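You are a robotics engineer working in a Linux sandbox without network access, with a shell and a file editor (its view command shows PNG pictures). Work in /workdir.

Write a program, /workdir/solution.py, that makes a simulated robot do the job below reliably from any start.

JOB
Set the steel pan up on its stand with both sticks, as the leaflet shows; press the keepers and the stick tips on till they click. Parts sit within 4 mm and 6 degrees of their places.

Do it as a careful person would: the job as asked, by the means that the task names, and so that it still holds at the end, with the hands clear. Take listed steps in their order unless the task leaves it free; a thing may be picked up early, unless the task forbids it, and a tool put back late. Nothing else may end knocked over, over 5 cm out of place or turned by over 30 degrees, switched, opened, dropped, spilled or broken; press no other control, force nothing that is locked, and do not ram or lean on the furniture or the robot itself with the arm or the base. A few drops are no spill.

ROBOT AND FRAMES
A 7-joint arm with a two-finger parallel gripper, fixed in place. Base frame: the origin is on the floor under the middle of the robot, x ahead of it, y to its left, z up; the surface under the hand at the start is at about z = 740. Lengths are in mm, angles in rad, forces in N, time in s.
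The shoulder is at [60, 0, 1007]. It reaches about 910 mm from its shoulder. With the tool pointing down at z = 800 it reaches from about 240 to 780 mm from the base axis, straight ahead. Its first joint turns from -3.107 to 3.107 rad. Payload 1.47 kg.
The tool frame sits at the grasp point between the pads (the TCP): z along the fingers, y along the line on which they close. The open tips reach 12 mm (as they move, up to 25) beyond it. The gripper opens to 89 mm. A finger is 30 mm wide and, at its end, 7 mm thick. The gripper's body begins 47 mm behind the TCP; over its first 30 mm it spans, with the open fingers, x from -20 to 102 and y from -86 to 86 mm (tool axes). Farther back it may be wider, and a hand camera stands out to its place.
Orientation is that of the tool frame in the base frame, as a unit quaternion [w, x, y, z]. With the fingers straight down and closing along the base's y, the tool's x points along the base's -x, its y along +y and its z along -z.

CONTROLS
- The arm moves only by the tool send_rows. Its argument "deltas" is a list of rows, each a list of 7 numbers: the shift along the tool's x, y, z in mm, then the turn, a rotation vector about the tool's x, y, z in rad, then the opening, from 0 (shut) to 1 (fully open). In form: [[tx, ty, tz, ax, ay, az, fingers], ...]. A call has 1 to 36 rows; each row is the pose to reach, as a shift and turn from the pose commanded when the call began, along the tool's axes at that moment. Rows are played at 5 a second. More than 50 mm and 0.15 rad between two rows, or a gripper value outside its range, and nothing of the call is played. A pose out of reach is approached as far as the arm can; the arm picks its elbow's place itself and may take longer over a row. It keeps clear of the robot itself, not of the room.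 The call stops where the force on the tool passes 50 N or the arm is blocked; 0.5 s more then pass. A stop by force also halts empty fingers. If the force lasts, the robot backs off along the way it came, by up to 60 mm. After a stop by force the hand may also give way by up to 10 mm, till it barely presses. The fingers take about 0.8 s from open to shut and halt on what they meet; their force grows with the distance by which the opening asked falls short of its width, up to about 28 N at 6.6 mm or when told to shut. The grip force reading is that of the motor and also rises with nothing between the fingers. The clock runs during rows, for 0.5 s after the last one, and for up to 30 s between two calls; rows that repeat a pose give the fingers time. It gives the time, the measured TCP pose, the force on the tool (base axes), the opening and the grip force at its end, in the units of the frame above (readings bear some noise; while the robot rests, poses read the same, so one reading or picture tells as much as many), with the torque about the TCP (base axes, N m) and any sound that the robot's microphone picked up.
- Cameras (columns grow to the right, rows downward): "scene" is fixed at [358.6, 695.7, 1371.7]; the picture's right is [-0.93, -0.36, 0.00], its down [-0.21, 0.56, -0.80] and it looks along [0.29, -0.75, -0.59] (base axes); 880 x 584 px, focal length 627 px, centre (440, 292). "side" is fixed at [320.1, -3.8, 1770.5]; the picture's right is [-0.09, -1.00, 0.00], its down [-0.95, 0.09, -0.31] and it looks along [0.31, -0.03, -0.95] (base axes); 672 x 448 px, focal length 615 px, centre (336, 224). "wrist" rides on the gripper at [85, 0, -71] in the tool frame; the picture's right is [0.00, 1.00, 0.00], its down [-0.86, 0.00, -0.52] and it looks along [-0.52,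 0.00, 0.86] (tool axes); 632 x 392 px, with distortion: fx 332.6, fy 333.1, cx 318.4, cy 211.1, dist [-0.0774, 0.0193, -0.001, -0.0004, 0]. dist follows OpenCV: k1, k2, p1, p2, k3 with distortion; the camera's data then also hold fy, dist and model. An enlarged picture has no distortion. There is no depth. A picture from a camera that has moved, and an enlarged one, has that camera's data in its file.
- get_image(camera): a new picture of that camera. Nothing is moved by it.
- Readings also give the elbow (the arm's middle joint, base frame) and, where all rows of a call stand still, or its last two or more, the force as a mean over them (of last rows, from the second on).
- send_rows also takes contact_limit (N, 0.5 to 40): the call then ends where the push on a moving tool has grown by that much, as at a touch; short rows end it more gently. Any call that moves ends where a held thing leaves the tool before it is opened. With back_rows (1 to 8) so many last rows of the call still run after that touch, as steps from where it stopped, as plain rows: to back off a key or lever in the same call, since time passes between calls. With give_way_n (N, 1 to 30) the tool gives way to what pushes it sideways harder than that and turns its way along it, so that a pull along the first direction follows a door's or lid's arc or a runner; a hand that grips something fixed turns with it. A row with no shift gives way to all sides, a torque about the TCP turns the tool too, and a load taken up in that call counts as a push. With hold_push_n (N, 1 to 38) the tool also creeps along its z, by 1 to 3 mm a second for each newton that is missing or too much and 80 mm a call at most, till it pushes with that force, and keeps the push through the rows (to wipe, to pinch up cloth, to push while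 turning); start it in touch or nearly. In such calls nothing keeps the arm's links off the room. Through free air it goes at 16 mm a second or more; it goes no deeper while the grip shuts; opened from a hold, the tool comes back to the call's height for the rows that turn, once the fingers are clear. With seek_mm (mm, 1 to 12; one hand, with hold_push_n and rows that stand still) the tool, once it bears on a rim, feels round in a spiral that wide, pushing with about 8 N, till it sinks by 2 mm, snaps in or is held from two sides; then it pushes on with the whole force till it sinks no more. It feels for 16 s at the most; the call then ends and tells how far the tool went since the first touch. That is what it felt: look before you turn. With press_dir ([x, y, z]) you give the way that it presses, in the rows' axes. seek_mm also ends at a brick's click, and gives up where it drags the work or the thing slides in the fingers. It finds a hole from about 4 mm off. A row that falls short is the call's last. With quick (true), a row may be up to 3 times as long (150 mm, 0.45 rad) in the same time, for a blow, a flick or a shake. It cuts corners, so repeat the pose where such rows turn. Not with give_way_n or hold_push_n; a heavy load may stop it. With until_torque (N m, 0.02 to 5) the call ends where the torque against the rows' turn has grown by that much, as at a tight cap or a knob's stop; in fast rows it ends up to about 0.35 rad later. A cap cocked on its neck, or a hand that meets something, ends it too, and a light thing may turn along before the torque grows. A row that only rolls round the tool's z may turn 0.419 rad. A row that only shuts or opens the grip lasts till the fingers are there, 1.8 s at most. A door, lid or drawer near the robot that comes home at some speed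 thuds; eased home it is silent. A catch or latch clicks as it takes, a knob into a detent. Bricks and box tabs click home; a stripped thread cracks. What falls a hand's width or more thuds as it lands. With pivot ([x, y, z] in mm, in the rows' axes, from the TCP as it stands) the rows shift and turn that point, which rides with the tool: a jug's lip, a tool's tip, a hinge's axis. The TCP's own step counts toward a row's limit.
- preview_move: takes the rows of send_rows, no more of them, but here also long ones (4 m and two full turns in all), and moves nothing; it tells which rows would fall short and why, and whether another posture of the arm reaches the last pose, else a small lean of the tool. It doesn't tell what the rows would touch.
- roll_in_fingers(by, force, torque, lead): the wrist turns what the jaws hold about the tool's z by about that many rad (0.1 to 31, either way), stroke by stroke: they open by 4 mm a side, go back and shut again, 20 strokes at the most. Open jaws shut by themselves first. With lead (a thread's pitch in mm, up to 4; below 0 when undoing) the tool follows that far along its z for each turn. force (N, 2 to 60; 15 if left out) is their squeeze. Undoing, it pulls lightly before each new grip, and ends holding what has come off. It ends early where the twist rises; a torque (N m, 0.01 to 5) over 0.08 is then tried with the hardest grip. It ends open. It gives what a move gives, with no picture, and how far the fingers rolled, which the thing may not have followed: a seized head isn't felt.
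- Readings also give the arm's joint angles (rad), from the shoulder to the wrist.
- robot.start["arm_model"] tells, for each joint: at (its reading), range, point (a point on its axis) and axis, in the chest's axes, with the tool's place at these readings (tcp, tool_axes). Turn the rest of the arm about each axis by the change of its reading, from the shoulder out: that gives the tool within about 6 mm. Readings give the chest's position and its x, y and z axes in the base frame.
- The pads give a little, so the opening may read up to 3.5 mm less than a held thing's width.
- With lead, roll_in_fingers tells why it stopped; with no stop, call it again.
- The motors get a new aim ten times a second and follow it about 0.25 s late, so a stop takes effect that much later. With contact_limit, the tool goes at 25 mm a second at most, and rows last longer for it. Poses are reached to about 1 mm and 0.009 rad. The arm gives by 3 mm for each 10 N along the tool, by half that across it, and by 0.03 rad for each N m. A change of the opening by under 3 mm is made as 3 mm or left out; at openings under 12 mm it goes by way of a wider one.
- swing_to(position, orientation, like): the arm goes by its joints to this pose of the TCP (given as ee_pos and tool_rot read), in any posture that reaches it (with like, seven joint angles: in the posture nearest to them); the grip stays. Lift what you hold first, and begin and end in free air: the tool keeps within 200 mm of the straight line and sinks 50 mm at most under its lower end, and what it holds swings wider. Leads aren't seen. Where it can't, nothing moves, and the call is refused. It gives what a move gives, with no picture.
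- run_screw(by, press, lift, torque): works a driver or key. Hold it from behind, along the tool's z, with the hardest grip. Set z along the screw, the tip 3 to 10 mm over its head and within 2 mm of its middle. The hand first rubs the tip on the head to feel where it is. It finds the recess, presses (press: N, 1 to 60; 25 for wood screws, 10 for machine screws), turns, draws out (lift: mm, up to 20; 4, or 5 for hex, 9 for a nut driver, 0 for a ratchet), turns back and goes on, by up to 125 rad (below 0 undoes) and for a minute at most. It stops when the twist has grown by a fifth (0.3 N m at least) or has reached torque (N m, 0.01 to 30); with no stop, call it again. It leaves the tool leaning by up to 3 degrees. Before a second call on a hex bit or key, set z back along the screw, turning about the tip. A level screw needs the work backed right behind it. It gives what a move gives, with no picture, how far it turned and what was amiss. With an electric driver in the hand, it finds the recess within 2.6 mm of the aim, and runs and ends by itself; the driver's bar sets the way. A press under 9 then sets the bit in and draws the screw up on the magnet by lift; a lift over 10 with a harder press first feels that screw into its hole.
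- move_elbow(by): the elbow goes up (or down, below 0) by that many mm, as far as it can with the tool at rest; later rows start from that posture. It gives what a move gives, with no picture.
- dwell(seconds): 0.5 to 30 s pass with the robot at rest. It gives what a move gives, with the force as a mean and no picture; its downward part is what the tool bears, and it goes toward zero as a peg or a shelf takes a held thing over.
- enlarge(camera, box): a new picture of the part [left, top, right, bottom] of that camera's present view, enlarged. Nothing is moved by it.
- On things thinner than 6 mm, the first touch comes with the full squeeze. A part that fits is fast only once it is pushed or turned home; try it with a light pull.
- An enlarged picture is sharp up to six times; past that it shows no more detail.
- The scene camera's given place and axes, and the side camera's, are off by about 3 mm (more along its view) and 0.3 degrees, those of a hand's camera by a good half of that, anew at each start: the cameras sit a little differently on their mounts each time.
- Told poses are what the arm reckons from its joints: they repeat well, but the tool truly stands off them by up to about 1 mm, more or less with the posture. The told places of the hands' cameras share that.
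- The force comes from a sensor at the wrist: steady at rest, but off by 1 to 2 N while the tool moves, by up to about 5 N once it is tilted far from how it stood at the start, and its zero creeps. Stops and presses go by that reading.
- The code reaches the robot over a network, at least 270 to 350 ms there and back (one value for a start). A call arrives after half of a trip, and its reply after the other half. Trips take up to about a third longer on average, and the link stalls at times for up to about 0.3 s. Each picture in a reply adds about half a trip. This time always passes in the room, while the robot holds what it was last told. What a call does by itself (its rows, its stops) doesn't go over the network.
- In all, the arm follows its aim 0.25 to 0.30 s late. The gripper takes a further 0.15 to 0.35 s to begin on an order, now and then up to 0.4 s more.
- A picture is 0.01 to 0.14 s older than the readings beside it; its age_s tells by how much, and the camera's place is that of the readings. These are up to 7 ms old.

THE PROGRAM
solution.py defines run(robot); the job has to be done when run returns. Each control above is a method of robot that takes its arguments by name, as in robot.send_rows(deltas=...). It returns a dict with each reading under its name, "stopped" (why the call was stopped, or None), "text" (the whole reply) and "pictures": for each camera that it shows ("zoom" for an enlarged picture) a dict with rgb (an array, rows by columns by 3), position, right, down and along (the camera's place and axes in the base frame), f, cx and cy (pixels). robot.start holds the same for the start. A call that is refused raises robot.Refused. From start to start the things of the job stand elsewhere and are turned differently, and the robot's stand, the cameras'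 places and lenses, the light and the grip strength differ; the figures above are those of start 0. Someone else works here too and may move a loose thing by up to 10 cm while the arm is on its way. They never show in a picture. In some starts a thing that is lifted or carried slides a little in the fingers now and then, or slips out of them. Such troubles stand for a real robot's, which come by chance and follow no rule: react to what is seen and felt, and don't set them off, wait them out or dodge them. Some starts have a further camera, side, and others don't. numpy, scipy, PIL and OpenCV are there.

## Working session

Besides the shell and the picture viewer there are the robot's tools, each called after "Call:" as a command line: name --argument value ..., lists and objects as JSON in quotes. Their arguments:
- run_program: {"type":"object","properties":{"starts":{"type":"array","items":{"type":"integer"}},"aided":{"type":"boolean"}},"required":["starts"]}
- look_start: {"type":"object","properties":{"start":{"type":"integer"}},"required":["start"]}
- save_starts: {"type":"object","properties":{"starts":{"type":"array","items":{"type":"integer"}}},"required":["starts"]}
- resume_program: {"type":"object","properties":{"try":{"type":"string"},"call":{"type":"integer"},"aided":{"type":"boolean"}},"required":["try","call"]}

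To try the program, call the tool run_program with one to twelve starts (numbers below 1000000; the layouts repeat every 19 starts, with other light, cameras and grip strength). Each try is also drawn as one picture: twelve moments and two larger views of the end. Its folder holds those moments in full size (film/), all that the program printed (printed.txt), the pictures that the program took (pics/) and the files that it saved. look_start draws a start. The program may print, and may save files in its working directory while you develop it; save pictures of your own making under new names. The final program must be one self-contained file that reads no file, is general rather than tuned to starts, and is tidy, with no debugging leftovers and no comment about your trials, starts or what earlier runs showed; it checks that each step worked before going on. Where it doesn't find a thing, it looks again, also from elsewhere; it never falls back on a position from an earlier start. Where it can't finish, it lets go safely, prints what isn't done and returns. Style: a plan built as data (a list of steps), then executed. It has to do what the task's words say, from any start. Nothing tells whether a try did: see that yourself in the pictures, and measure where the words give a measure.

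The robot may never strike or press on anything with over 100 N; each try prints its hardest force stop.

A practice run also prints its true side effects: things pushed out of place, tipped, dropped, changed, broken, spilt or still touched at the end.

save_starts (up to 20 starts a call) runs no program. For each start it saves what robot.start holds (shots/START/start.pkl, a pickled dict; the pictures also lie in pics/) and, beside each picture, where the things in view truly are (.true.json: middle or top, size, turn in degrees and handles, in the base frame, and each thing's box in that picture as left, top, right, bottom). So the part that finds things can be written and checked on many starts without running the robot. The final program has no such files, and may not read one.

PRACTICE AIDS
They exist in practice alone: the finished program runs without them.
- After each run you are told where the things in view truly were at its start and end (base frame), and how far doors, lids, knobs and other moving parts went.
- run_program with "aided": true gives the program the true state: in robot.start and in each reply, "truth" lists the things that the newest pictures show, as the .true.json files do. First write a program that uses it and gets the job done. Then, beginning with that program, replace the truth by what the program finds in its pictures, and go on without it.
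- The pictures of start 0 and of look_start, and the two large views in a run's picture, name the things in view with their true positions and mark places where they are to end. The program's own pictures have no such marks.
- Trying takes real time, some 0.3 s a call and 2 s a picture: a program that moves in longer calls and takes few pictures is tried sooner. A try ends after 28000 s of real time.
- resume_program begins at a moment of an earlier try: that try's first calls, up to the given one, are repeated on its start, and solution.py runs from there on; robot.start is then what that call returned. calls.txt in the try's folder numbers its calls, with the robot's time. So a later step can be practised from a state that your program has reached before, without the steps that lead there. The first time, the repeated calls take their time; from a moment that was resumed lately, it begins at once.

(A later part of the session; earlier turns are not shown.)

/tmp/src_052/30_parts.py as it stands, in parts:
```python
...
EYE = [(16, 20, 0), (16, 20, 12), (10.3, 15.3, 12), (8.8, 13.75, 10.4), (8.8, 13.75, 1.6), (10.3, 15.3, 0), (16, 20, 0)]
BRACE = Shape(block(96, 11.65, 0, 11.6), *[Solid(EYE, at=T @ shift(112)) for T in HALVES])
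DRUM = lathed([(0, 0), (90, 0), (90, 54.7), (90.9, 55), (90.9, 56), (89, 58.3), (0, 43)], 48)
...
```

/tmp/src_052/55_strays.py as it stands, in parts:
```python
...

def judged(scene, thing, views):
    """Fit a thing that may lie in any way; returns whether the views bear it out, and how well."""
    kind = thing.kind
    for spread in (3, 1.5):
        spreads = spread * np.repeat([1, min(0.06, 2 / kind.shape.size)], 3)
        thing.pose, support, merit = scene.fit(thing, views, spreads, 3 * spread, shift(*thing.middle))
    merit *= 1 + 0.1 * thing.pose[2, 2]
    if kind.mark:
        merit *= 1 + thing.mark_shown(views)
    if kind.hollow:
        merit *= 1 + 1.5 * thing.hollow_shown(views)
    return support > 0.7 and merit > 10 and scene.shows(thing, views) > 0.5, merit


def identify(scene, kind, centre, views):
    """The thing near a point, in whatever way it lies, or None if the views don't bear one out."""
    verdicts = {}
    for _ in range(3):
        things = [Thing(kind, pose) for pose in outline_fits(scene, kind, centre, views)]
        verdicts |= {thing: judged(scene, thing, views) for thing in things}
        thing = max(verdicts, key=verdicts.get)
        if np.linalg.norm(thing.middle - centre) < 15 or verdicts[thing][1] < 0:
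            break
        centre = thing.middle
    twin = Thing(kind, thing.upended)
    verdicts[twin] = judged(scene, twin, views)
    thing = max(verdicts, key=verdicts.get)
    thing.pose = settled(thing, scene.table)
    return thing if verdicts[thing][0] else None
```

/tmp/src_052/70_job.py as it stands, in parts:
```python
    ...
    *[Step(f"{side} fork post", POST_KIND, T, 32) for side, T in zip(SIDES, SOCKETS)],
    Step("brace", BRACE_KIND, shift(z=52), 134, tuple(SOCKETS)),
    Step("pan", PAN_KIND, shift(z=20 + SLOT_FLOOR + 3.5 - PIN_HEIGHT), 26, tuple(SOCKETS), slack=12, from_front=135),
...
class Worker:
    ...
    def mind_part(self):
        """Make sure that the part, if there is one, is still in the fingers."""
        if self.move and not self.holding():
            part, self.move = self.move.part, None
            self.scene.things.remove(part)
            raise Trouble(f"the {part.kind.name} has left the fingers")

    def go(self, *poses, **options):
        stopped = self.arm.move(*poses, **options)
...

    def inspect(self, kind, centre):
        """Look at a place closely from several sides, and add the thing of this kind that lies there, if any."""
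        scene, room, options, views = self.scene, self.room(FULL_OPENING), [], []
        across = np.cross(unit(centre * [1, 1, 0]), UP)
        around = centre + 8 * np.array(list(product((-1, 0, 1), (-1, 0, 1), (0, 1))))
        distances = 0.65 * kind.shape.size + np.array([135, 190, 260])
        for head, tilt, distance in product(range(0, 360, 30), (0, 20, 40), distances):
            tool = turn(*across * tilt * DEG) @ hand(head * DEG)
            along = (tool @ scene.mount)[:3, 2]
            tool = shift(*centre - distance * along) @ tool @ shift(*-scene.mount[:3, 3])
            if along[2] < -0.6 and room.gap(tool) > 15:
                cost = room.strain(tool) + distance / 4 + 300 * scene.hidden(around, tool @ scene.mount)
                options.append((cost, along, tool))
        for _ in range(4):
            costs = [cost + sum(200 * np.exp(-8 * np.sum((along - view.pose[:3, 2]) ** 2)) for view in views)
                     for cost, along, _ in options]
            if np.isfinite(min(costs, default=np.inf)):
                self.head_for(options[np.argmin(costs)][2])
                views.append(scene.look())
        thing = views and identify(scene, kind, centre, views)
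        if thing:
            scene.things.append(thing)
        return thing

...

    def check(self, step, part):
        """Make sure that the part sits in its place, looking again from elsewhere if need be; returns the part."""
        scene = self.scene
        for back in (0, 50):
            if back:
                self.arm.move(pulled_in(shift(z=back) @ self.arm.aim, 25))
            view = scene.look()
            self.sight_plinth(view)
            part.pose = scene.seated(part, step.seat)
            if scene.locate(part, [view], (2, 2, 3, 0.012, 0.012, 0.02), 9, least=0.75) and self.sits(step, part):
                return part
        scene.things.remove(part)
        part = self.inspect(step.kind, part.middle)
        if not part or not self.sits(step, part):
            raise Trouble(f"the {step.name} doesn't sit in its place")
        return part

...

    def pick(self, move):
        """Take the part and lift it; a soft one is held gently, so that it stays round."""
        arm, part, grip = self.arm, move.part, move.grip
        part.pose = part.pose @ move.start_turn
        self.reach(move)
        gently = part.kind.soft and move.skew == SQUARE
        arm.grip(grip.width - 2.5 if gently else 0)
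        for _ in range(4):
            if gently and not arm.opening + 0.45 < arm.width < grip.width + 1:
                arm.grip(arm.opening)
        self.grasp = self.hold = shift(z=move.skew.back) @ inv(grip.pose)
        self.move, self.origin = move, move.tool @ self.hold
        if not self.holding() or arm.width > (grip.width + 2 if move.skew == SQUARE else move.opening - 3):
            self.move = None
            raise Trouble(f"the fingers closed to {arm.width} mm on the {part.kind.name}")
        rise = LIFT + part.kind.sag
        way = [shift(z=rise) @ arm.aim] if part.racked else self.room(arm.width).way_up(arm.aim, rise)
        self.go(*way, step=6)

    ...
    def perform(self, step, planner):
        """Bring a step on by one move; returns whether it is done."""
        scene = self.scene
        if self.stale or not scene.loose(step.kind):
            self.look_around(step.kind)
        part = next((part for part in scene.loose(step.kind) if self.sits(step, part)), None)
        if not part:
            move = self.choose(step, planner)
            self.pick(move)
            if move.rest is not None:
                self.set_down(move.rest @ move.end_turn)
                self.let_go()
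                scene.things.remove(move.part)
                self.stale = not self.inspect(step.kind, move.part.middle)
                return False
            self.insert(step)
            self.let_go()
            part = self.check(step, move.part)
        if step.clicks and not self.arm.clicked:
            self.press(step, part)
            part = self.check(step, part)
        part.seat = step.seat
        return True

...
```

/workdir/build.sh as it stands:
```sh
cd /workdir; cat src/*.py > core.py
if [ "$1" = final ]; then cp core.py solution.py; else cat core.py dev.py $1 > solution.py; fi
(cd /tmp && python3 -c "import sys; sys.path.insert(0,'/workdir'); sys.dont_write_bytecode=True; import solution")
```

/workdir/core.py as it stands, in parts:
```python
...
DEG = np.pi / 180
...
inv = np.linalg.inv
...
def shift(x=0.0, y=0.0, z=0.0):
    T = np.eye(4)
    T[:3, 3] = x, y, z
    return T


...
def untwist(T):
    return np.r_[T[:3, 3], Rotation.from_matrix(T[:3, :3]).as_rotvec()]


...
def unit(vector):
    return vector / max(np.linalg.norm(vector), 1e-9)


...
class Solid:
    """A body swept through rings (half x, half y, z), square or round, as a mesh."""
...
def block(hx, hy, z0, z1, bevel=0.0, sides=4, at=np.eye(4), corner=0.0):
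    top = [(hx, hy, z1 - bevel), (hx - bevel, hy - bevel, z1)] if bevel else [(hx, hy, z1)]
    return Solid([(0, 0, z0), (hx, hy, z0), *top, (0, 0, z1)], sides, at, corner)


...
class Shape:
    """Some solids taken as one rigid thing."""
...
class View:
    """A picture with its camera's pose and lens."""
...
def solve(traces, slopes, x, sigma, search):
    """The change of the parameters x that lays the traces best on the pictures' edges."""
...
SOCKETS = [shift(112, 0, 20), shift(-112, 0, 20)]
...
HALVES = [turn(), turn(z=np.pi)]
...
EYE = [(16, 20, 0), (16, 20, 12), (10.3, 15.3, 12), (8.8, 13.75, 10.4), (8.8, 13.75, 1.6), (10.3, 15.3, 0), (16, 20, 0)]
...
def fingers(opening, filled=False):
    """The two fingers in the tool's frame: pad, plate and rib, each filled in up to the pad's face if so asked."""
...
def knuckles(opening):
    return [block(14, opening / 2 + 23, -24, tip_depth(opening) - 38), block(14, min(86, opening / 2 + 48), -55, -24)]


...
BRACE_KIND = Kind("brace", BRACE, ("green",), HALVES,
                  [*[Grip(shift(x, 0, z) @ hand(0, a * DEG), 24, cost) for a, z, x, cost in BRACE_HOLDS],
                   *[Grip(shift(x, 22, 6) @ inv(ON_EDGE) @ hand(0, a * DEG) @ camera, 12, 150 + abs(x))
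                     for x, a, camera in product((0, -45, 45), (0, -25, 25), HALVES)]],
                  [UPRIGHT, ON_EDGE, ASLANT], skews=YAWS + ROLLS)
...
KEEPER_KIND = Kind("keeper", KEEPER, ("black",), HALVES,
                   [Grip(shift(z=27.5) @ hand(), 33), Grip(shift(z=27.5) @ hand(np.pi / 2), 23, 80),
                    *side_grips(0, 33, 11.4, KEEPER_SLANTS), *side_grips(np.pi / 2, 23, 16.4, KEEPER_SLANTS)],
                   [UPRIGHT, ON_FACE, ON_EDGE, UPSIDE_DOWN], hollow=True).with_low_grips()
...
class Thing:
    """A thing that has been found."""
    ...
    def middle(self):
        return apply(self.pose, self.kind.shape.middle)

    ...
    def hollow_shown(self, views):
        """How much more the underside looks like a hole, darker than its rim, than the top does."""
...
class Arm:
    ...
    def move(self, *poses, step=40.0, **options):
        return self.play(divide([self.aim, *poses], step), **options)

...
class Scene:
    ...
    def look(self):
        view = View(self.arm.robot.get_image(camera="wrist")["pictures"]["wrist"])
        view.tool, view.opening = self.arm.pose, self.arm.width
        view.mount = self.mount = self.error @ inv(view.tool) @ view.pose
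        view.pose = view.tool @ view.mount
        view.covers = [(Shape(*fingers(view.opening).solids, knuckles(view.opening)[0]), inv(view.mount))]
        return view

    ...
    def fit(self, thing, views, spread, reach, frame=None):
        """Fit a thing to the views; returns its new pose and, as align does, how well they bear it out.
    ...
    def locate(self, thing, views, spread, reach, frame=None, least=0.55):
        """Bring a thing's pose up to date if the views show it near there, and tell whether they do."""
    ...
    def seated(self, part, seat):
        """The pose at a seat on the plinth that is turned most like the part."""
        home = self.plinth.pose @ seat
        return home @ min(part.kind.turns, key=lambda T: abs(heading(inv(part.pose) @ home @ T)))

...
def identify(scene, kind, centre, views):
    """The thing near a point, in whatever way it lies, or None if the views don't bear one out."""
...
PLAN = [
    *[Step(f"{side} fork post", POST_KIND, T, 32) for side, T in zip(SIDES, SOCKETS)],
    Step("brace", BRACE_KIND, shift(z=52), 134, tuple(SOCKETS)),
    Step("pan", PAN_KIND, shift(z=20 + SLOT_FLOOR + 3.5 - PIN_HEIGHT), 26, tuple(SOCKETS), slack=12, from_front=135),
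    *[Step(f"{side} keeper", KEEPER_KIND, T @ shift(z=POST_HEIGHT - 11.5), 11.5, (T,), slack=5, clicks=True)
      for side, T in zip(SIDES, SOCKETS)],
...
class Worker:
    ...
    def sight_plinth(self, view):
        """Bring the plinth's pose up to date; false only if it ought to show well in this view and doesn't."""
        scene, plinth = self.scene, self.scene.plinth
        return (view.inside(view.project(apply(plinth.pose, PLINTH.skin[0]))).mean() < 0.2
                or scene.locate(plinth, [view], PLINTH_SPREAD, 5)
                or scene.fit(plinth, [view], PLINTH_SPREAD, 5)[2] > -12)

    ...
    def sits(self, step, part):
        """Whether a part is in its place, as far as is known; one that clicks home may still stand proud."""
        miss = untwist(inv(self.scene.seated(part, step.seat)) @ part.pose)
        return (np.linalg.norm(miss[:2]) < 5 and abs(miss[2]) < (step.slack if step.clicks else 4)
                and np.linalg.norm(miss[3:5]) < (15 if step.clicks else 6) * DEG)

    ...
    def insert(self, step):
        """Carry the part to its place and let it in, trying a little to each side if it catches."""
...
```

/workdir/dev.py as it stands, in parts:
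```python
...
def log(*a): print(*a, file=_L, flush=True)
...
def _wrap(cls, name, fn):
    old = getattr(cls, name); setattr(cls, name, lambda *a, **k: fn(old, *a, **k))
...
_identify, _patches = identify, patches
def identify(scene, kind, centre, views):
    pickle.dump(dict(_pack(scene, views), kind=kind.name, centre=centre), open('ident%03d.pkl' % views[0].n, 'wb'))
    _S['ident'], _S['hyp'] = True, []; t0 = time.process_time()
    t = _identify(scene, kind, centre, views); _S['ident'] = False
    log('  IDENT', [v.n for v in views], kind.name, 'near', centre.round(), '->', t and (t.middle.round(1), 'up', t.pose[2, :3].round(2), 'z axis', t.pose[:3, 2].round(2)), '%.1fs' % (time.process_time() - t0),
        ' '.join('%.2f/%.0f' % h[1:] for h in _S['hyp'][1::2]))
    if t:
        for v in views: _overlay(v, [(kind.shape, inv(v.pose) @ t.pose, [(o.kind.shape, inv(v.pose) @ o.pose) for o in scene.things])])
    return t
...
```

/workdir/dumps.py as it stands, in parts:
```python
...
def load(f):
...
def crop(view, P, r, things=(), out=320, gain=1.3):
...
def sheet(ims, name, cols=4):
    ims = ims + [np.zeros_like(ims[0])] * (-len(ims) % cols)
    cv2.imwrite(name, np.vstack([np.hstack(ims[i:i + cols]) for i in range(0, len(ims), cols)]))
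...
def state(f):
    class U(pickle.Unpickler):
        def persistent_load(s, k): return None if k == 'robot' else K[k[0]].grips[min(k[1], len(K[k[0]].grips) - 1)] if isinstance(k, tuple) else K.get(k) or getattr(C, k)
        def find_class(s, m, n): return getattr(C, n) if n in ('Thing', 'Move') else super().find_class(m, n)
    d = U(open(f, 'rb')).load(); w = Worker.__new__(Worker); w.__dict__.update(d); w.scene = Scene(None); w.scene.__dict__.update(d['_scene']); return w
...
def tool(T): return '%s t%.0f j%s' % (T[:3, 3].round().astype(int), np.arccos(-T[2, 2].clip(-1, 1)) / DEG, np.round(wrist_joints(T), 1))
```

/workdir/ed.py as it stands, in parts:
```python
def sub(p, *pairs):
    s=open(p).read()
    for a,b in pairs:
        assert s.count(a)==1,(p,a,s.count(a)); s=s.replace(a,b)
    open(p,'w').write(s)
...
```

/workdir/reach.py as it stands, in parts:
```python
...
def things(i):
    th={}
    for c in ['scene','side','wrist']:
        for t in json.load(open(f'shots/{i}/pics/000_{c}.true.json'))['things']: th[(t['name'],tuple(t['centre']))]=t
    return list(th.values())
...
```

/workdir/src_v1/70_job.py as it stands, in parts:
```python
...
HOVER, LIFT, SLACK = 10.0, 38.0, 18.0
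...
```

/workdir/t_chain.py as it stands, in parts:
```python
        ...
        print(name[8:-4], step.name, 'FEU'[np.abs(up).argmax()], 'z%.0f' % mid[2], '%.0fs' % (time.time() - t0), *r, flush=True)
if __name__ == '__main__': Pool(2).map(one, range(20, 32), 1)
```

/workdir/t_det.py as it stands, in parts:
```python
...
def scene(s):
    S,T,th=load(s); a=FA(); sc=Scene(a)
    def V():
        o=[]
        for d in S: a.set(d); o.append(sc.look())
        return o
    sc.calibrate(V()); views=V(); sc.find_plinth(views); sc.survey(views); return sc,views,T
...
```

```bash
cd /workdir; grep -A14 "^CHECK brace" runs/057_start1045/log.txt | grep -E "see|SITS" | cut -c1-150; python3 - <<'E'
import glob,re,collections,numpy as np
D=collections.defaultdict(list)
for f in glob.glob('/workdir/runs/05[127]_*/log.txt'):
    for l in open(f):
        m=re.match(r'  SITS (.*?) (True|False) \[(.*?)\] \[(.*?)\]',l)
        if m: D[m[1].replace('left ','').replace('right ','')].append([m[2]=='True',*map(float,m[3].split()),*map(float,m[4].split())])
np.set_printoptions(precision=1,suppress=True,linewidth=200)
for k,v in D.items():
    v=np.array(v); print(k,len(v),'false',int((v[:,0]==0).sum()),'min',v[:,1:].min(0),'max',v[:,1:].max(0))
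E
cat runs/053_start1045/pics/066_wrist.json | cut -c1-700; ls runs/053_start1045/pics | head -8 | tr '\n' ' '; grep -E "see \[.*plinth" runs/057_start1045/log.txt | head -8 | cut -c1-130
```

```text
  see [29] plinth OK [ 0.3 -1.6 -0.8] [-0.   0.1  0.3] sup 0.88 col 0.85 at [607.6 -40.4 740. ]
  see [29] brace OK [-1.2  1.9  3.5] [-0.   0.4 -0.2] sup 1.00 col 0.98 at [609.3 -39.  795.5]
  SITS brace True [-1.2  1.9  3.5] [-0.   0.4 -0.2]
  see [30] pan OK [-0.2  1.  -0.5] [-0.  -0.   0.1] sup 0.96 col 0.98 at [ 686.4 -351.7  740.8]
fork post 52 false 0 min [-0.7 -0.7 -1.2 -0.2 -0.2 -0.4] max [0.4 0.7 1.4 0.3 0.2 0.2]
brace 27 false 1 min [-2.  -1.6  0.6 -0.1 -0.5 -0.3] max [-0.   1.9  5.4  0.1  0.5  0.3]
pan 26 false 0 min [-1.1 -2.  -1.5 -0.7 -0.3 -0.6] max [1.  0.1 1.3 0.5 0.4 0.2]
keeper 104 false 0 min [-1.9 -1.4 -2.9 -0.4 -0.4 -0.3] max [1.  1.9 3.1 0.3 0.4 0.4]
stick 52 false 0 min [-0.7 -0.8 -0.8 -0.4 -0.2  0. ] max [1.  1.8 1.4 0.5 0.3 0. ]
stick tip 87 false 0 min [-2.4 -2.7 -2.5 -0.2 -0.2  0. ] max [1.  2.8 5.3 0.2 0.  0. ]
{"position": [772.4, -72.5, 939.9], "right": [0.9525, -0.3043, 0.0013], "down": [-0.3036, -0.9499, 0.0739], "along": [-0.0213, -0.0707, -0.9973], "f": 332.6, "cx": 318.4, "cy": 211.1, "fy": 333.1, "dist": [-0.0774, 0.0193, -0.001, -0.0004, 0], "model": "radial", "age_s": 0.105}
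000_scene.json 000_scene.png 000_side.json 000_side.png 000_wrist.json 000_wrist.png 002_wrist.json 002_wrist.png   see [17] plinth OK [-0.5 -0.7  0.3] [ 0.1  0.  -0. ] sup 0.92 col 0.90 at [607.9 -41.4 740. ]
  see [18] plinth OK [-0.4  0.   0.5] [ 0.  0. -0.] sup 0.88 col 0.89 at [607.9 -41.  740. ]
  see [19] plinth OK [0.1 0.2 0.4] [0.  0.  0.1] sup 0.87 col 0.90 at [608.1 -41.1 740. ]
  see [22] plinth OK [0.4 0.8 0.2] [ 0.   0.  -0.1] sup 0.95 col 0.90 at [608.9 -41.3 740. ]
  see [23] plinth OK [-0.2  0.1  0.5] [ 0.   0.  -0.2] sup 0.92 col 0.89 at [609.  -41.2 740. ]
  see [24] plinth OK [-0.1 -0.1  0.3] [ 0.  -0.   0.1] sup 0.94 col 0.87 at [608.8 -41.1 740. ]
  see [27] plinth OK [-0.8  0.4 -0.1] [-0.  0.  0.] sup 0.90 col 0.86 at [609.1 -40.2 740. ]
  see [28] plinth OK [-0.4  0.1 -0.2] [-0.  0.  0.] sup 0.89 col 0.82 at [609.2 -39.8 740. ]
```

```bash
cd /workdir; grep -h "SITS brace" runs/05[127]_*/log.txt | sed -E 's/.*(True|False) \[([^]]*)\].*/\2/' | awk '{printf "%s ",$3}'; echo; grep -nE "^STATE" runs/057_start1045/log.txt | sed -n 7,12p | tr '\n' ' '; cat > /tmp/r.py <<'E'
import sys; sys.path.insert(0,'/workdir')
from dumps import *
import json,glob,re,core
L=open('runs/057_start1045/log.txt').read()
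n=int(re.findall(r'STATE (\d+) insert\nINSERT brace',L)[0])
def setup():
    w=state('runs/057_start1045/state%03d.pkl'%n); return w,w.scene
calls=[int(l.split()[0]) for l in open('runs/053_start1045/calls.txt') if 'get_image' in l]
fs=sorted(glob.glob('runs/053_start1045/pics/*wrist.png'))[-len(calls):]
def view(s,call,opening):
    f=fs[calls.index(call)]; p=json.load(open(f[:-3]+'json')); p['rgb']=cv2.imread(f)[...,::-1]; v=View(p)
    v.tool=v.pose@inv(inv(s.error)@s.mount); v.mount=s.mount; v.pose=v.tool@v.mount; v.opening=opening
    v.covers=[(Shape(*fingers(opening).solids,knuckles(opening)[0]),inv(v.mount))]; return v
def miss(s,t):
    m=untwist(inv(s.seated(t,PLAN[2].seat))@t.pose); return m[:3].round(1),(m[3:]/DEG).round(1)
if __name__=='__main__':
    w,s=setup(); part=w.move.part; w.move=None
    for c in (56,58,60): w.sight_plinth(view(s,c,24))
    for c in (64,66):
        v=view(s,c,32); w.sight_plinth(v); part.pose=s.seated(part,PLAN[2].seat)
        print(c,s.fit(part,[v],(2,2,3,.012,.012,.02),9)[1:],s.locate(part,[v],(2,2,3,.012,.012,.02),9,least=.75),miss(s,part))
    s.things.remove(part); vs=[view(s,c,89) for c in (69,71,73,76)]
    old=core.judged
    def j(sc,t,vs):
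        r=old(sc,t,vs); r[1]>0 and print('   ',t.middle.round(1),t.pose[2,:3].round(2),r); return r
    core.judged=j
    t=identify(s,BRACE_KIND,part.middle,vs); print('ident',t and (t.middle.round(1),miss(s,t),w.sits(PLAN[2],t)))
E
python3 /tmp/r.py
```

```text
3.8 2.3 3.8 2.9 1.9 0.6 2. 5.4 0.9 2.6 3.4 2.5 1.9 3.1 3.9 1.7 2.6 2.7 3.3 2.3 1.9 2.7 2.7 4. 2.8 1.9 3.5 
137:STATE 62 insert 160:STATE 70 perform 179:STATE 78 insert 206:STATE 86 perform 225:STATE 94 insert 255:STATE 103 perform 64 (np.float64(0.9852219316391184), np.float64(80.94605882972849)) True (array([ 1.2, -1.6,  4.2]), array([ 0.1, -0.3,  0. ]))
66 (np.float64(1.0), np.float64(83.24477209307628)) True (array([ 1.2, -0.6,  4.7]), array([-0.1,  0.2,  0.1]))
    [609.4 -40.7 799.5] [-0.   -0.01  1.  ] (np.True_, np.float64(349.96191357487976))
    [609.1 -40.  799.9] [-0.    0.76  0.65] (np.True_, np.float64(38.149232689567526))
    [609.4 -40.7 799.2] [-0.    0.01 -1.  ] (np.True_, np.float64(284.10462205185496))
ident (array([609.4, -40.7, 799.5]), (array([ 0.1, -1.6,  1.5]), array([-0. ,  0. , -0.1])), np.True_)
```

```bash
cd /workdir; cat > /tmp/r2.py <<'E'
import sys; sys.path.insert(0,'/tmp'); sys.path.insert(0,'/workdir')
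from r import *
D=[]
for f in ('050_start223/ident030','052_start1022/ident021','052_start1022/ident034','052_start1022/ident043','047_start217/ident016'):
    s,vs,k,c=load('runs/%s.pkl'%f); t=identify(s,k,c,vs); D.append((s,vs,t.pose))
w,s=setup(); part=w.move.part; w.move=None
V={c:view(s,c,o) for c,o in ((56,24),(58,24),(60,24),(64,32),(66,32),(87,42),(89,42))}
for c in (56,58,60,64,66): w.sight_plinth(V[c])
for hw,top in ((11.65,11.6),(11.65,12),(11.85,11.8),(11.85,12),(12,11.6),(12,12),(12.15,12)):
    BRACE_KIND.shape=Shape(block(96,hw,12-top if top==11.8 else 0,top),*[Solid(EYE,at=T@shift(112)) for T in HALVES]); z=[];mm=[]
    for c in (64,66,87,89):
        part.pose=s.seated(part,PLAN[2].seat); s.locate(part,[V[c]],(2,2,3,.012,.012,.02),9); z.append(miss(s,part)[0][2])
    for s2,vs,p in D:
        t=Thing(BRACE_KIND,p); q,sup,m=s2.fit(t,vs,[1,1,1,.005,.005,.005],3); mm.append((q[2,3]-740,m))
    print(hw,top,'single-view z',np.array(z),'4-view z',np.array(mm)[:,0].round(1),'merit',np.array(mm)[:,1].sum().round())
E
OMP_NUM_THREADS=1 python3 /tmp/r2.py
```

```text
11.65 11.6 single-view z [4.2 4.7 5.  2. ] 4-view z [-1.  -2.  -1.8 -1.7  0.3] merit 1935.0
11.65 12 single-view z [4.1 4.7 4.8 2.3] 4-view z [-1.1 -2.  -1.8 -1.7  0.2] merit 1938.0
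11.85 11.8 single-view z [3.  4.4 3.7 3.3] 4-view z [-1.  -2.  -1.8 -1.6  0.3] merit 1935.0
11.85 12 single-view z [2.9 4.3 3.6 3.2] 4-view z [-1.1 -2.  -1.8 -1.7  0.3] merit 1931.0
12 11.6 single-view z [2.  3.7 2.8 2.5] 4-view z [-0.9 -1.9 -1.7 -1.5  0.4] merit 1928.0
12 12 single-view z [1.8 3.5 2.6 2.3] 4-view z [-1.  -1.9 -1.8 -1.6  0.3] merit 1932.0
12.15 12 single-view z [0.9 2.7 1.6 1.4] 4-view z [-0.9 -1.9 -1.7 -1.5  0.4] merit 1912.0
```

```bash
cd /workdir; cat > /tmp/e.py <<'E'
import sys; sys.path.insert(0,'/workdir')
from ed import *
sub('src/30_parts.py', ('block(96, 11.65, 0, 11.6)','block(96, 12, 0, 12)'))
sub('src/55_strays.py', ('''def identify(scene, kind, centre, views):
    """The thing near a point, in whatever way it lies, or None if the views don't bear one out."""
    verdicts = {}
''','''def identify(scene, kind, centre, views, expected=()):
    """The thing near a point, as expected or in whatever way it lies, or None if the views don't bear one out."""
    verdicts = {thing: judged(scene, thing, views) for thing in expected}
'''))
sub('src/70_job.py', ('def inspect(self, kind, centre):','def inspect(self, kind, centre, expected=()):'),
 ('identify(scene, kind, centre, views)','identify(scene, kind, centre, views, expected)'),
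 ('''        scene.things.remove(part)
        part = self.inspect(step.kind, part.middle)
''','''        scene.things.remove(part)
        part.pose = scene.seated(part, step.seat)
        part = self.inspect(step.kind, part.middle, [part])
'''),
 ('self.inspect(step.kind, move.part.middle)','self.inspect(step.kind, move.part.middle, [move.part])'),
 ('''    def check(self, step, part):
''','''    def sunk(self, step, part):
        """How far a part has gone into its place already."""
        miss = inv(self.scene.seated(part, step.seat)) @ part.pose
        return max(0, step.depth - miss[2, 3]) if np.linalg.norm(miss[:2, 3]) < 15 and miss[2, 2] > 0.9 else 0

    def check(self, step, part):
'''),
 ('''    def pick(self, move):
        """Take the part and lift it; a soft one is held gently, so that it stays round."""
''','''    def pick(self, move, sunk):
        """Take the part and lift it, straight up if it is sunk in something; a soft one is held gently."""
'''),
 ('''        rise = LIFT + part.kind.sag
        way = [shift(z=rise) @ arm.aim] if part.racked else''','''        rise = sunk + LIFT + part.kind.sag
        way = [shift(z=rise) @ arm.aim] if sunk or part.racked else'''),
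 ('self.pick(move)\n','self.pick(move, self.sunk(step, move.part))\n'))
sub('dev.py', ('def identify(scene, kind, centre, views):','def identify(scene, kind, centre, views, *e):'),('_identify(scene, kind, centre, views);','_identify(scene, kind, centre, views, *e);'))
E
python3 /tmp/e.py; awk 'length>120' src/*.py; cat > /tmp/falseneg.py <<'E'

# rehearsal: the first verdicts on the seated brace are turned to "no", so that it is taken off and put on again
_F = dict(inserts=0)
def _ins(old, s, step):
    _F['inserts'] += step.kind is BRACE_KIND; return old(s, step)
_wrap(Worker, 'insert', _ins)
_wrap(Worker, 'sits', lambda old, s, step, part: old(s, step, part) and not (step.kind is BRACE_KIND and _F['inserts'] < 2))
del PLAN[3:]
E
bash build.sh /tmp/falseneg.py; echo ok
```

```text
ok
```

Call:
run_program --starts '[1045,230,231,232,233]' --aided true

```text
start 1045: the program ran to its end; ended at 341 s after 123 calls; force stops 0; side effects: none; picture: runs/058_start1045/film.png
truly, at the start (base frame, mm): steel pan plinth middle [608.0, -43.0, 766.0], turned -83.0 degrees; yellow fork post middle [710.0, 351.0, 835.0], turned -85.0 degrees; pan stick middle [721.0, 226.0, 819.0], turned -85.0 degrees; yellow fork post middle [715.0, 291.0, 835.0], turned -85.0 degrees; pan stick middle [726.0, 171.0, 819.0], turned -85.0 degrees; green brace middle [760.0, -108.0, 746.0], turned -108.0 degrees; steel pan middle [685.0, -354.0, 791.0], turned 0.0 degrees; black keeper middle [510.0, 307.0, 748.0], turned -71.0 degrees; orange stick tip middle [645.0, 238.0, 750.0], turned -106.0 degrees; black keeper middle [641.0, 357.0, 748.0], turned -77.0 degrees; orange stick tip middle [591.0, 231.0, 750.0], turned -78.0 degrees; post holder middle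 [718.0, 261.0, 758.0], turned -85.0 degrees
truly, at the end (base frame, mm): steel pan plinth middle [608.0, -43.0, 766.0], turned -83.0 degrees; yellow fork post middle [594.0, 68.0, 843.0], turned -83.0 degrees; pan stick middle [721.0, 226.0, 819.0], turned -85.0 degrees; yellow fork post middle [622.0, -154.0, 843.0], turned -83.0 degrees; pan stick middle [726.0, 171.0, 819.0], turned -85.0 degrees; green brace middle [609.0, -43.0, 798.0], turned 97.0 degrees; steel pan middle [685.0, -354.0, 791.0], turned 0.0 degrees; black keeper middle [510.0, 307.0, 748.0], turned -71.0 degrees; orange stick tip middle [645.0, 238.0, 750.0], turned -106.0 degrees; black keeper middle [641.0, 357.0, 748.0], turned -77.0 degrees; orange stick tip middle [591.0, 231.0, 750.0], turned -78.0 degrees
brace: the brace doesn't sit in its place
Done.

start 230: the program ran to its end; ended at 243 s after 97 calls; force stops 0; side effects: none; picture: runs/058_start230/film.png
truly, at the start (base frame, mm): steel pan plinth middle [569.0, -32.0, 766.0], turned -83.0 degrees; yellow fork post middle [733.0, 338.0, 835.0], turned -93.0 degrees; pan stick middle [727.0, 213.0, 819.0], turned -93.0 degrees; yellow fork post middle [730.0, 278.0, 835.0], turned -93.0 degrees; pan stick middle [724.0, 159.0, 819.0], turned -93.0 degrees; green brace middle [717.0, -22.0, 746.0], turned -85.0 degrees; steel pan middle [625.0, -338.0, 791.0], turned 13.0 degrees; black keeper middle [542.0, 314.0, 748.0], turned -57.0 degrees; orange stick tip middle [640.0, 251.0, 750.0], turned -69.0 degrees; black keeper middle [655.0, 350.0, 748.0], turned -75.0 degrees; orange stick tip middle [531.0, 189.0, 750.0], turned -76.0 degrees
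truly, at the end (base frame, mm): steel pan plinth middle [569.0, -32.0, 766.0], turned -83.0 degrees; yellow fork post middle [556.0, 79.0, 843.0], turned -83.0 degrees; pan stick middle [727.0, 213.0, 819.0], turned -93.0 degrees; yellow fork post middle [582.0, -143.0, 843.0], turned -83.0 degrees; pan stick middle [724.0, 159.0, 819.0], turned -93.0 degrees; green brace middle [569.0, -32.0, 798.0], turned -83.0 degrees; steel pan middle [625.0, -338.0, 791.0], turned 13.0 degrees; black keeper middle [542.0, 314.0, 748.0], turned -57.0 degrees; orange stick tip middle [640.0, 251.0, 750.0], turned -69.0 degrees; black keeper middle [655.0, 350.0, 748.0], turned -75.0 degrees; orange stick tip middle [531.0, 189.0, 750.0], turned -76.0 degrees
brace: the brace doesn't sit in its place
Done.

start 231: the program ran to its end; ended at 253 s after 99 calls; force stops 0; side effects: none; picture: runs/058_start231/film.png
truly, at the start (base frame, mm): steel pan plinth middle [585.0, -26.0, 766.0], turned -98.0 degrees; yellow fork post middle [736.0, 380.0, 835.0], turned -97.0 degrees; pan stick middle [722.0, 256.0, 819.0], turned -97.0 degrees; yellow fork post middle [729.0, 320.0, 835.0], turned -97.0 degrees; pan stick middle [715.0, 201.0, 819.0], turned -97.0 degrees; green brace middle [745.0, -66.0, 746.0], turned -77.0 degrees; steel pan middle [653.0, -356.0, 791.0], turned -29.0 degrees; black keeper middle [632.0, 374.0, 748.0], turned -103.0 degrees; orange stick tip middle [590.0, 255.0, 750.0], turned -94.0 degrees; black keeper middle [538.0, 301.0, 748.0], turned -101.0 degrees; orange stick tip middle [519.0, 214.0, 750.0], turned -70.0 degrees
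truly, at the end (base frame, mm): steel pan plinth middle [585.0, -26.0, 766.0], turned -98.0 degrees; yellow fork post middle [601.0, 84.0, 843.0], turned -98.0 degrees; pan stick middle [722.0, 256.0, 819.0], turned -97.0 degrees; yellow fork post middle [570.0, -138.0, 843.0], turned -98.0 degrees; pan stick middle [715.0, 201.0, 819.0], turned -97.0 degrees; green brace middle [586.0, -28.0, 798.0], turned 82.0 degrees; steel pan middle [653.0, -356.0, 791.0], turned -29.0 degrees; black keeper middle [632.0, 374.0, 748.0], turned -103.0 degrees; orange stick tip middle [590.0, 255.0, 750.0], turned -94.0 degrees; black keeper middle [538.0, 301.0, 748.0], turned -101.0 degrees; orange stick tip middle [519.0, 214.0, 750.0], turned -70.0 degrees
brace: the brace doesn't sit in its place
Done.

start 232: the program ran to its end; ended at 251 s after 103 calls; force stops 0; side effects: none; picture: runs/058_start232/film.png
truly, at the start (base frame, mm): steel pan plinth middle [581.0, -33.0, 766.0], turned -100.0 degrees; yellow fork post middle [776.0, 337.0, 835.0], turned -103.0 degrees; pan stick middle [746.0, 215.0, 819.0], turned -103.0 degrees; yellow fork post middle [762.0, 278.0, 835.0], turned -103.0 degrees; pan stick middle [734.0, 162.0, 819.0], turned -103.0 degrees; green brace middle [725.0, -39.0, 746.0], turned -98.0 degrees; steel pan middle [558.0, -340.0, 791.0], turned -9.0 degrees; black keeper middle [642.0, 362.0, 748.0], turned -93.0 degrees; orange stick tip middle [543.0, 192.0, 750.0], turned -75.0 degrees; black keeper middle [549.0, 258.0, 748.0], turned -103.0 degrees; orange stick tip middle [633.0, 177.0, 750.0], turned -91.0 degrees
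truly, at the end (base frame, mm): steel pan plinth middle [581.0, -33.0, 766.0], turned -100.0 degrees; yellow fork post middle [601.0, 77.0, 843.0], turned -100.0 degrees; pan stick middle [746.0, 215.0, 819.0], turned -103.0 degrees; yellow fork post middle [562.0, -143.0, 843.0], turned -100.0 degrees; pan stick middle [734.0, 162.0, 819.0], turned -103.0 degrees; green brace middle [581.0, -34.0, 798.0], turned -100.0 degrees; steel pan middle [558.0, -340.0, 791.0], turned -9.0 degrees; black keeper middle [642.0, 362.0, 748.0], turned -93.0 degrees; orange stick tip middle [543.0, 192.0, 750.0], turned -75.0 degrees; black keeper middle [549.0, 258.0, 748.0], turned -103.0 degrees; orange stick tip middle [633.0, 177.0, 750.0], turned -91.0 degrees
brace: the brace doesn't sit in its place
Done.

start 233: the program ran to its end; ended at 244 s after 98 calls; force stops 0; side effects: none; picture: runs/058_start233/film.png
truly, at the start (base frame, mm): steel pan plinth middle [608.0, -30.0, 766.0], turned -84.0 degrees; yellow fork post middle [711.0, 364.0, 835.0], turned -88.0 degrees; pan stick middle [716.0, 239.0, 819.0], turned -88.0 degrees; yellow fork post middle [714.0, 304.0, 835.0], turned -88.0 degrees; pan stick middle [719.0, 184.0, 819.0], turned -88.0 degrees; green brace middle [731.0, -17.0, 746.0], turned -89.0 degrees; steel pan middle [640.0, -335.0, 791.0], turned 4.0 degrees; black keeper middle [535.0, 395.0, 748.0], turned -107.0 degrees; orange stick tip middle [523.0, 176.0, 750.0], turned -116.0 degrees; black keeper middle [499.0, 329.0, 748.0], turned -75.0 degrees; orange stick tip middle [499.0, 110.0, 750.0], turned -108.0 degrees; post holder middle [715.0, 274.0, 758.0], turned -88.0 degrees
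truly, at the end (base frame, mm): steel pan plinth middle [608.0, -30.0, 766.0], turned -84.0 degrees; yellow fork post middle [597.0, 82.0, 843.0], turned -84.0 degrees; pan stick middle [716.0, 239.0, 819.0], turned -88.0 degrees; yellow fork post middle [620.0, -141.0, 843.0], turned -84.0 degrees; pan stick middle [719.0, 184.0, 819.0], turned -88.0 degrees; green brace middle [607.0, -29.0, 798.0], turned -84.0 degrees; steel pan middle [640.0, -335.0, 791.0], turned 4.0 degrees; black keeper middle [535.0, 395.0, 748.0], turned -107.0 degrees; orange stick tip middle [523.0, 176.0, 750.0], turned -116.0 degrees; black keeper middle [499.0, 329.0, 748.0], turned -75.0 degrees; orange stick tip middle [499.0, 110.0, 750.0], turned -108.0 degrees
brace: the brace doesn't sit in its place
Done.
```

```bash
cd /workdir; for d in runs/058_*; do echo "${d##*_}: z $(grep 'SITS brace' $d/log.txt | sed -E 's/.*(True|False) \[([^]]*)\].*/\2/' | awk '{printf "%s ",$3}') short $(grep SHORT $d/log.txt | awk '{printf "%s ",$2}') $(grep -c 'IDENT' $d/log.txt)"; done; python3 - <<'E'
import cv2,glob,numpy as np,json
R='/workdir/runs/053_start1043/'
fs=sorted(glob.glob(R+'pics/*wrist.png'))
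calls=[l.split() for l in open(R+'calls.txt') if 'get_image' in l]
fs=fs[-len(calls):]
print(' '.join('%s:%.0f:%d,%d'%(c[0],float(c[1]),*json.load(open(f[:-3]+'json'))['position'][1:]) for f,c in zip(fs,calls) if 300<float(c[1])<700))
E
```

```text
start1045: z 1.2 1.3 1.4 1.3 2.2  short 0.0 -0.0 5.7 5.6 5.4 5.6 -0.7 1.0  1
start230: z 0.1 1.4 -1.7 -1.6 0.1  short 0.2 -1.5 -2.3 -2.0  1
start231: z 0.6 1.5 -1. -1.1 0.8  short -1.2 -0.7 -1.7 -1.4  1
start232: z -0.1 1.7 -1.6 -1.6 0.3  short -1.7 -1.2 -1.6 -1.5  1
start233: z 1.1 2.8 -2.9 -2.6 0.9  short 0.1 -0.5 -0.3 -1.4  1
118:305:-144,1040 121:314:381,910 123:316:384,865 131:334:279,1182 133:337:0,1182 135:340:-280,1182 137:346:315,888 139:352:317,889 141:360:195,888 143:368:357,889 145:374:365,1145 147:377:209,1156 151:384:0,1145 153:388:-208,1157 155:392:-366,1144 158:413:437,840 160:415:417,802 165:430:294,920 172:447:319,884 174:453:319,883 176:462:198,883 178:469:359,883 181:479:365,839 183:481:351,800 189:501:-133,1085 191:504:-135,1074 194:509:-135,1074 197:515:-135,1074 200:521:-134,1073 202:524:-134,1074 204:526:-135,1073 206:528:-135,1074 208:530:-136,1074 212:537:-134,1073 214:539:-136,1074 217:545:-132,1074 219:547:-134,1074 225:566:344,819 232:587:279,1182 234:590:0,1182 236:593:-280,1182 238:599:320,893 240:604:321,893 242:613:199,893 244:621:361,893 246:626:367,1145 248:630:209,1155 252:638:0,1145 254:641:-209,1154 256:644:-365,1145 259:653:196,838 261:656:208,801 266:672:-133,1085 268:674:-132,1074 270:676:-134,1074 274:687:-83,1085
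```

```bash
cd /workdir; grep -A60 -m1 "^INSERT brace" runs/058_start1045/log.txt | grep -E "HELD|SHORT|touch" | sed -E 's/ M \[[^]]*\]//; s/ j \[[^]]*\]//' | cut -c1-130 | head -14; python3 - <<'E'
import cv2,glob,numpy as np
R='/workdir/runs/053_start1043/'
fs=sorted(glob.glob(R+'pics/*wrist.png'))
calls=[l.split() for l in open(R+'calls.txt') if 'get_image' in l]
fs=fs[-len(calls):]; ims=[]
for f,c in zip(fs,calls):
    if int(c[0]) in (137,160,165,172,176,183,191,238):
        im=cv2.convertScaleAbs(cv2.imread(f),alpha=1.7)[110:330,205:425] if int(c[0]) in (137,172,176,238) else cv2.convertScaleAbs(cv2.imread(f),alpha=1.7)[172:392,205:425]
        im=cv2.resize(im,(300,300),interpolation=cv2.INTER_CUBIC)
        cv2.putText(im,'call %s'%c[0],(6,20),0,.6,(255,255,255),2); ims.append(im)
cv2.imwrite('/tmp/a.png',np.vstack([np.hstack(ims[i:i+4]) for i in range(0,len(ims),4)]))
E
```

```text
  HELD 20 brace 0.95/118 0.95/122 0.95/118 
  HELD 21 brace 0.96/116 0.93/114 0.96/116 
  mv 152s [612.4, -65.3, 830.7] F [-0.8, -0.1, 0.5] w 24.1 28.2 stopped in row 19: touch 
  SHORT 5.7
  HELD 22 brace 0.96/112 0.97/108 0.96/112 
  HELD 23 brace 0.97/113 0.94/109 0.97/113 
  mv 171s [611.0, -63.6, 830.4] F [-1.3, 0.2, 1.3] w 24.1 27.8 stopped in row 20: touch 
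  SHORT 5.6
  HELD 24 brace 0.95/107 0.96/104 0.95/107 
  HELD 25 brace 0.95/116 0.96/117 0.95/116 
  mv 191s [612.9, -63.1, 830.4] F [-1.8, 0.6, 0.7] w 24.1 28.0 stopped in row 19: touch 
  SHORT 5.4
  HELD 26 brace 0.95/109 0.98/114 0.95/109 
  HELD 27 brace 0.97/108 0.96/106 0.97/108 
```

View /tmp/a.png

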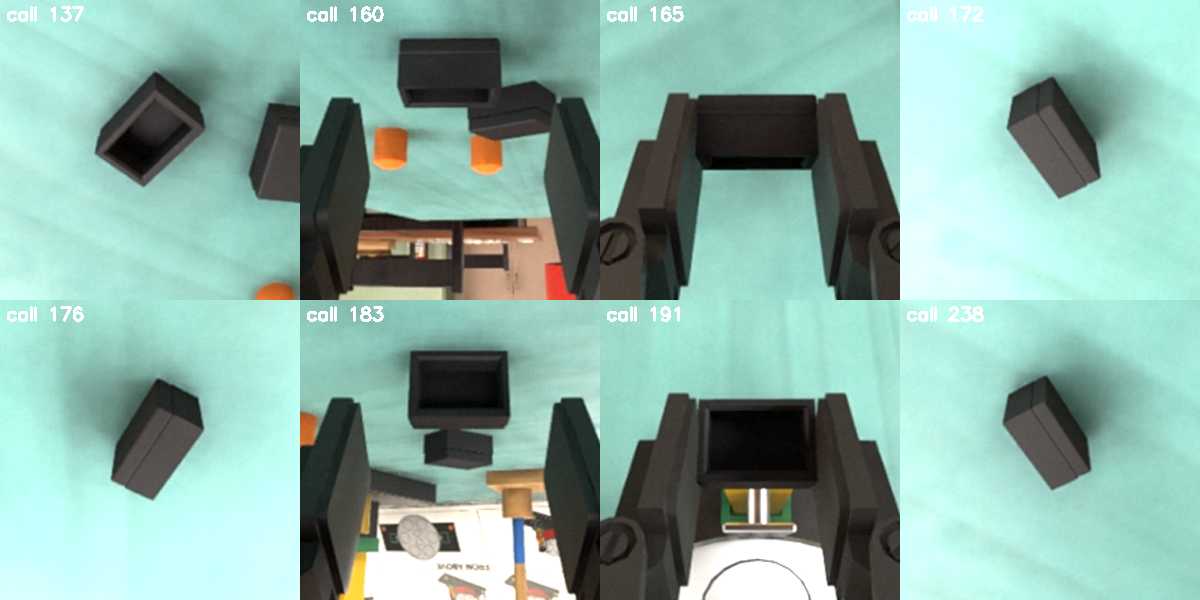

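```bash
cd /workdir; bash build.sh; cat > /tmp/r3.py <<'E'
import sys; sys.path.insert(0,'/workdir')
from dumps import *
import json,glob,re,core
L=open('runs/057_start1043/log.txt').read()
n=int(re.findall(r'STATE (\d+) perform\nPERFORM right keeper',L)[0])
w=state('runs/057_start1043/state%03d.pkl'%n); s=w.scene
calls=[int(l.split()[0]) for l in open('runs/053_start1043/calls.txt') if 'get_image' in l]
fs=sorted(glob.glob('runs/053_start1043/pics/*wrist.png'))[-len(calls):]
def view(call,opening=89):
    f=fs[calls.index(call)]; p=json.load(open(f[:-3]+'json')); p['rgb']=cv2.imread(f)[...,::-1]; v=View(p)
    v.tool=v.pose@inv(inv(s.error)@s.mount); v.mount=s.mount; v.pose=v.tool@v.mount; v.opening=opening
    v.covers=[(Shape(*fingers(opening).solids,knuckles(opening)[0]),inv(v.mount))]; return v
s.things=[t for t in s.things if not (t.kind is KEEPER_KIND and t.pose[1,3]<260)]
old=core.judged
def j(sc,t,vs):
    r=old(sc,t,vs); r[1]>20 and print('   ',t.middle.round(1),'z axis',t.pose[:3,2].round(2),'%.0f'%r[1],'hollow %.2f'%t.hollow_shown(vs),'facing',[round(float(unit((t.pose-v.pose)[:3,3])@t.pose[:3,2]),2) for v in vs]); return r
core.judged=j
ims=[]
for cs in ((172,174,176,178),(238,240,242,244)):
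    vs=[view(c) for c in cs]
    A=sum(np.eye(3)-np.outer(v.pose[:3,2],v.pose[:3,2]) for v in vs); c=np.linalg.solve(A,sum((np.eye(3)-np.outer(v.pose[:3,2],v.pose[:3,2]))@v.pose[:3,3] for v in vs))
    t=identify(s,KEEPER_KIND,c,vs); print(cs,c.round(),t.pose[:3,2].round(2))
    ims+=[crop(v,t.middle,32,out=260,gain=2.2) for v in vs]
sheet(ims,'/tmp/a.png',4)
E
OMP_NUM_THREADS=1 python3 /tmp/r3.py
```

```text
    [445.2 279.9 750.5] z axis [-0.87  0.49 -0.02] 120 hollow -0.01 facing [0.23, -0.53, 0.23, -0.29]
    [445.2 279.9 750.6] z axis [ 0.87 -0.5   0.  ] 134 hollow 0.02 facing [-0.31, 0.47, -0.31, 0.2]
    [445.2 279.9 750.5] z axis [-0.87  0.49 -0.02] 119 hollow -0.01 facing [0.23, -0.53, 0.23, -0.28]
(172, 174, 176, 178) [445. 279. 751.] [ 0.87 -0.5   0.  ]
    [444.2 280.8 750.9] z axis [ 0.87 -0.5  -0.  ] 132 hollow 0.03 facing [-0.31, 0.43, -0.31, 0.17]
    [444.3 280.7 750.6] z axis [-0.87  0.49 -0.02] 119 hollow -0.02 facing [0.24, -0.49, 0.24, -0.25]
    [444.3 280.7 750.6] z axis [-0.87  0.49 -0.02] 119 hollow -0.02 facing [0.24, -0.49, 0.24, -0.25]
(238, 240, 242, 244) [448. 280. 761.] [ 0.87 -0.5  -0.  ]
```

View /tmp/a.png

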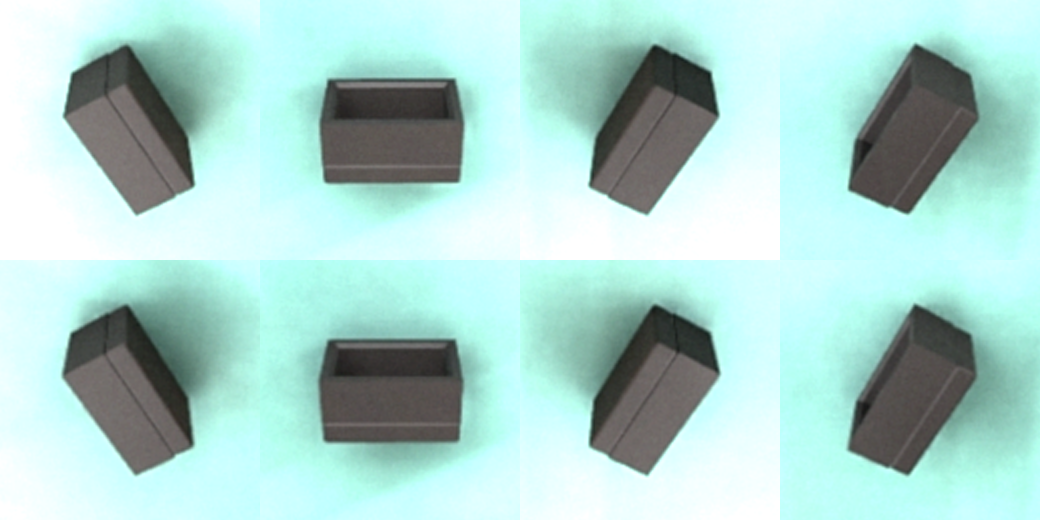

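```bash
cd /workdir; cat > /tmp/e.py <<'E'
import sys; sys.path.insert(0,'/workdir')
from ed import *
sub('src/55_strays.py', ('def judged(scene, thing, views):','def judged(scene, thing, views, favour=1.0):'),
 ('merit *= 1 + 0.1 * thing.pose[2, 2]','merit *= favour + 0.1 * thing.pose[2, 2]'),
 ('judged(scene, thing, views) for thing in expected','judged(scene, thing, views, 1.2) for thing in expected'))
sub('src/70_job.py', ('134, tuple(SOCKETS)),','134, tuple(SOCKETS), slack=9),'))
E
python3 /tmp/e.py; awk 'length>120' src/*.py; bash build.sh; OMP_NUM_THREADS=1 timeout 500 python3 t_ident.py '046*' '047*' '050*' | tail -6; cat inj.sh; bash inj.sh "keeper,tip"
```

```text
047_start217/ident016 brace [ 406. -105. 746.] t0 sup 0.87/382 col 0.95 truth ([405.0, -104.0, 746.0], 180)
050_start223/ident021 brace [661. -40. 747.] t2 sup 0.83/280 col 0.88 truth ([661.0, -41.0, 746.0], 0)
109 dumps, 0 none
sed "s/@WANT@/$1/" /workdir/inject.py > /tmp/inj.py; bash /workdir/build.sh /tmp/inj.py
```

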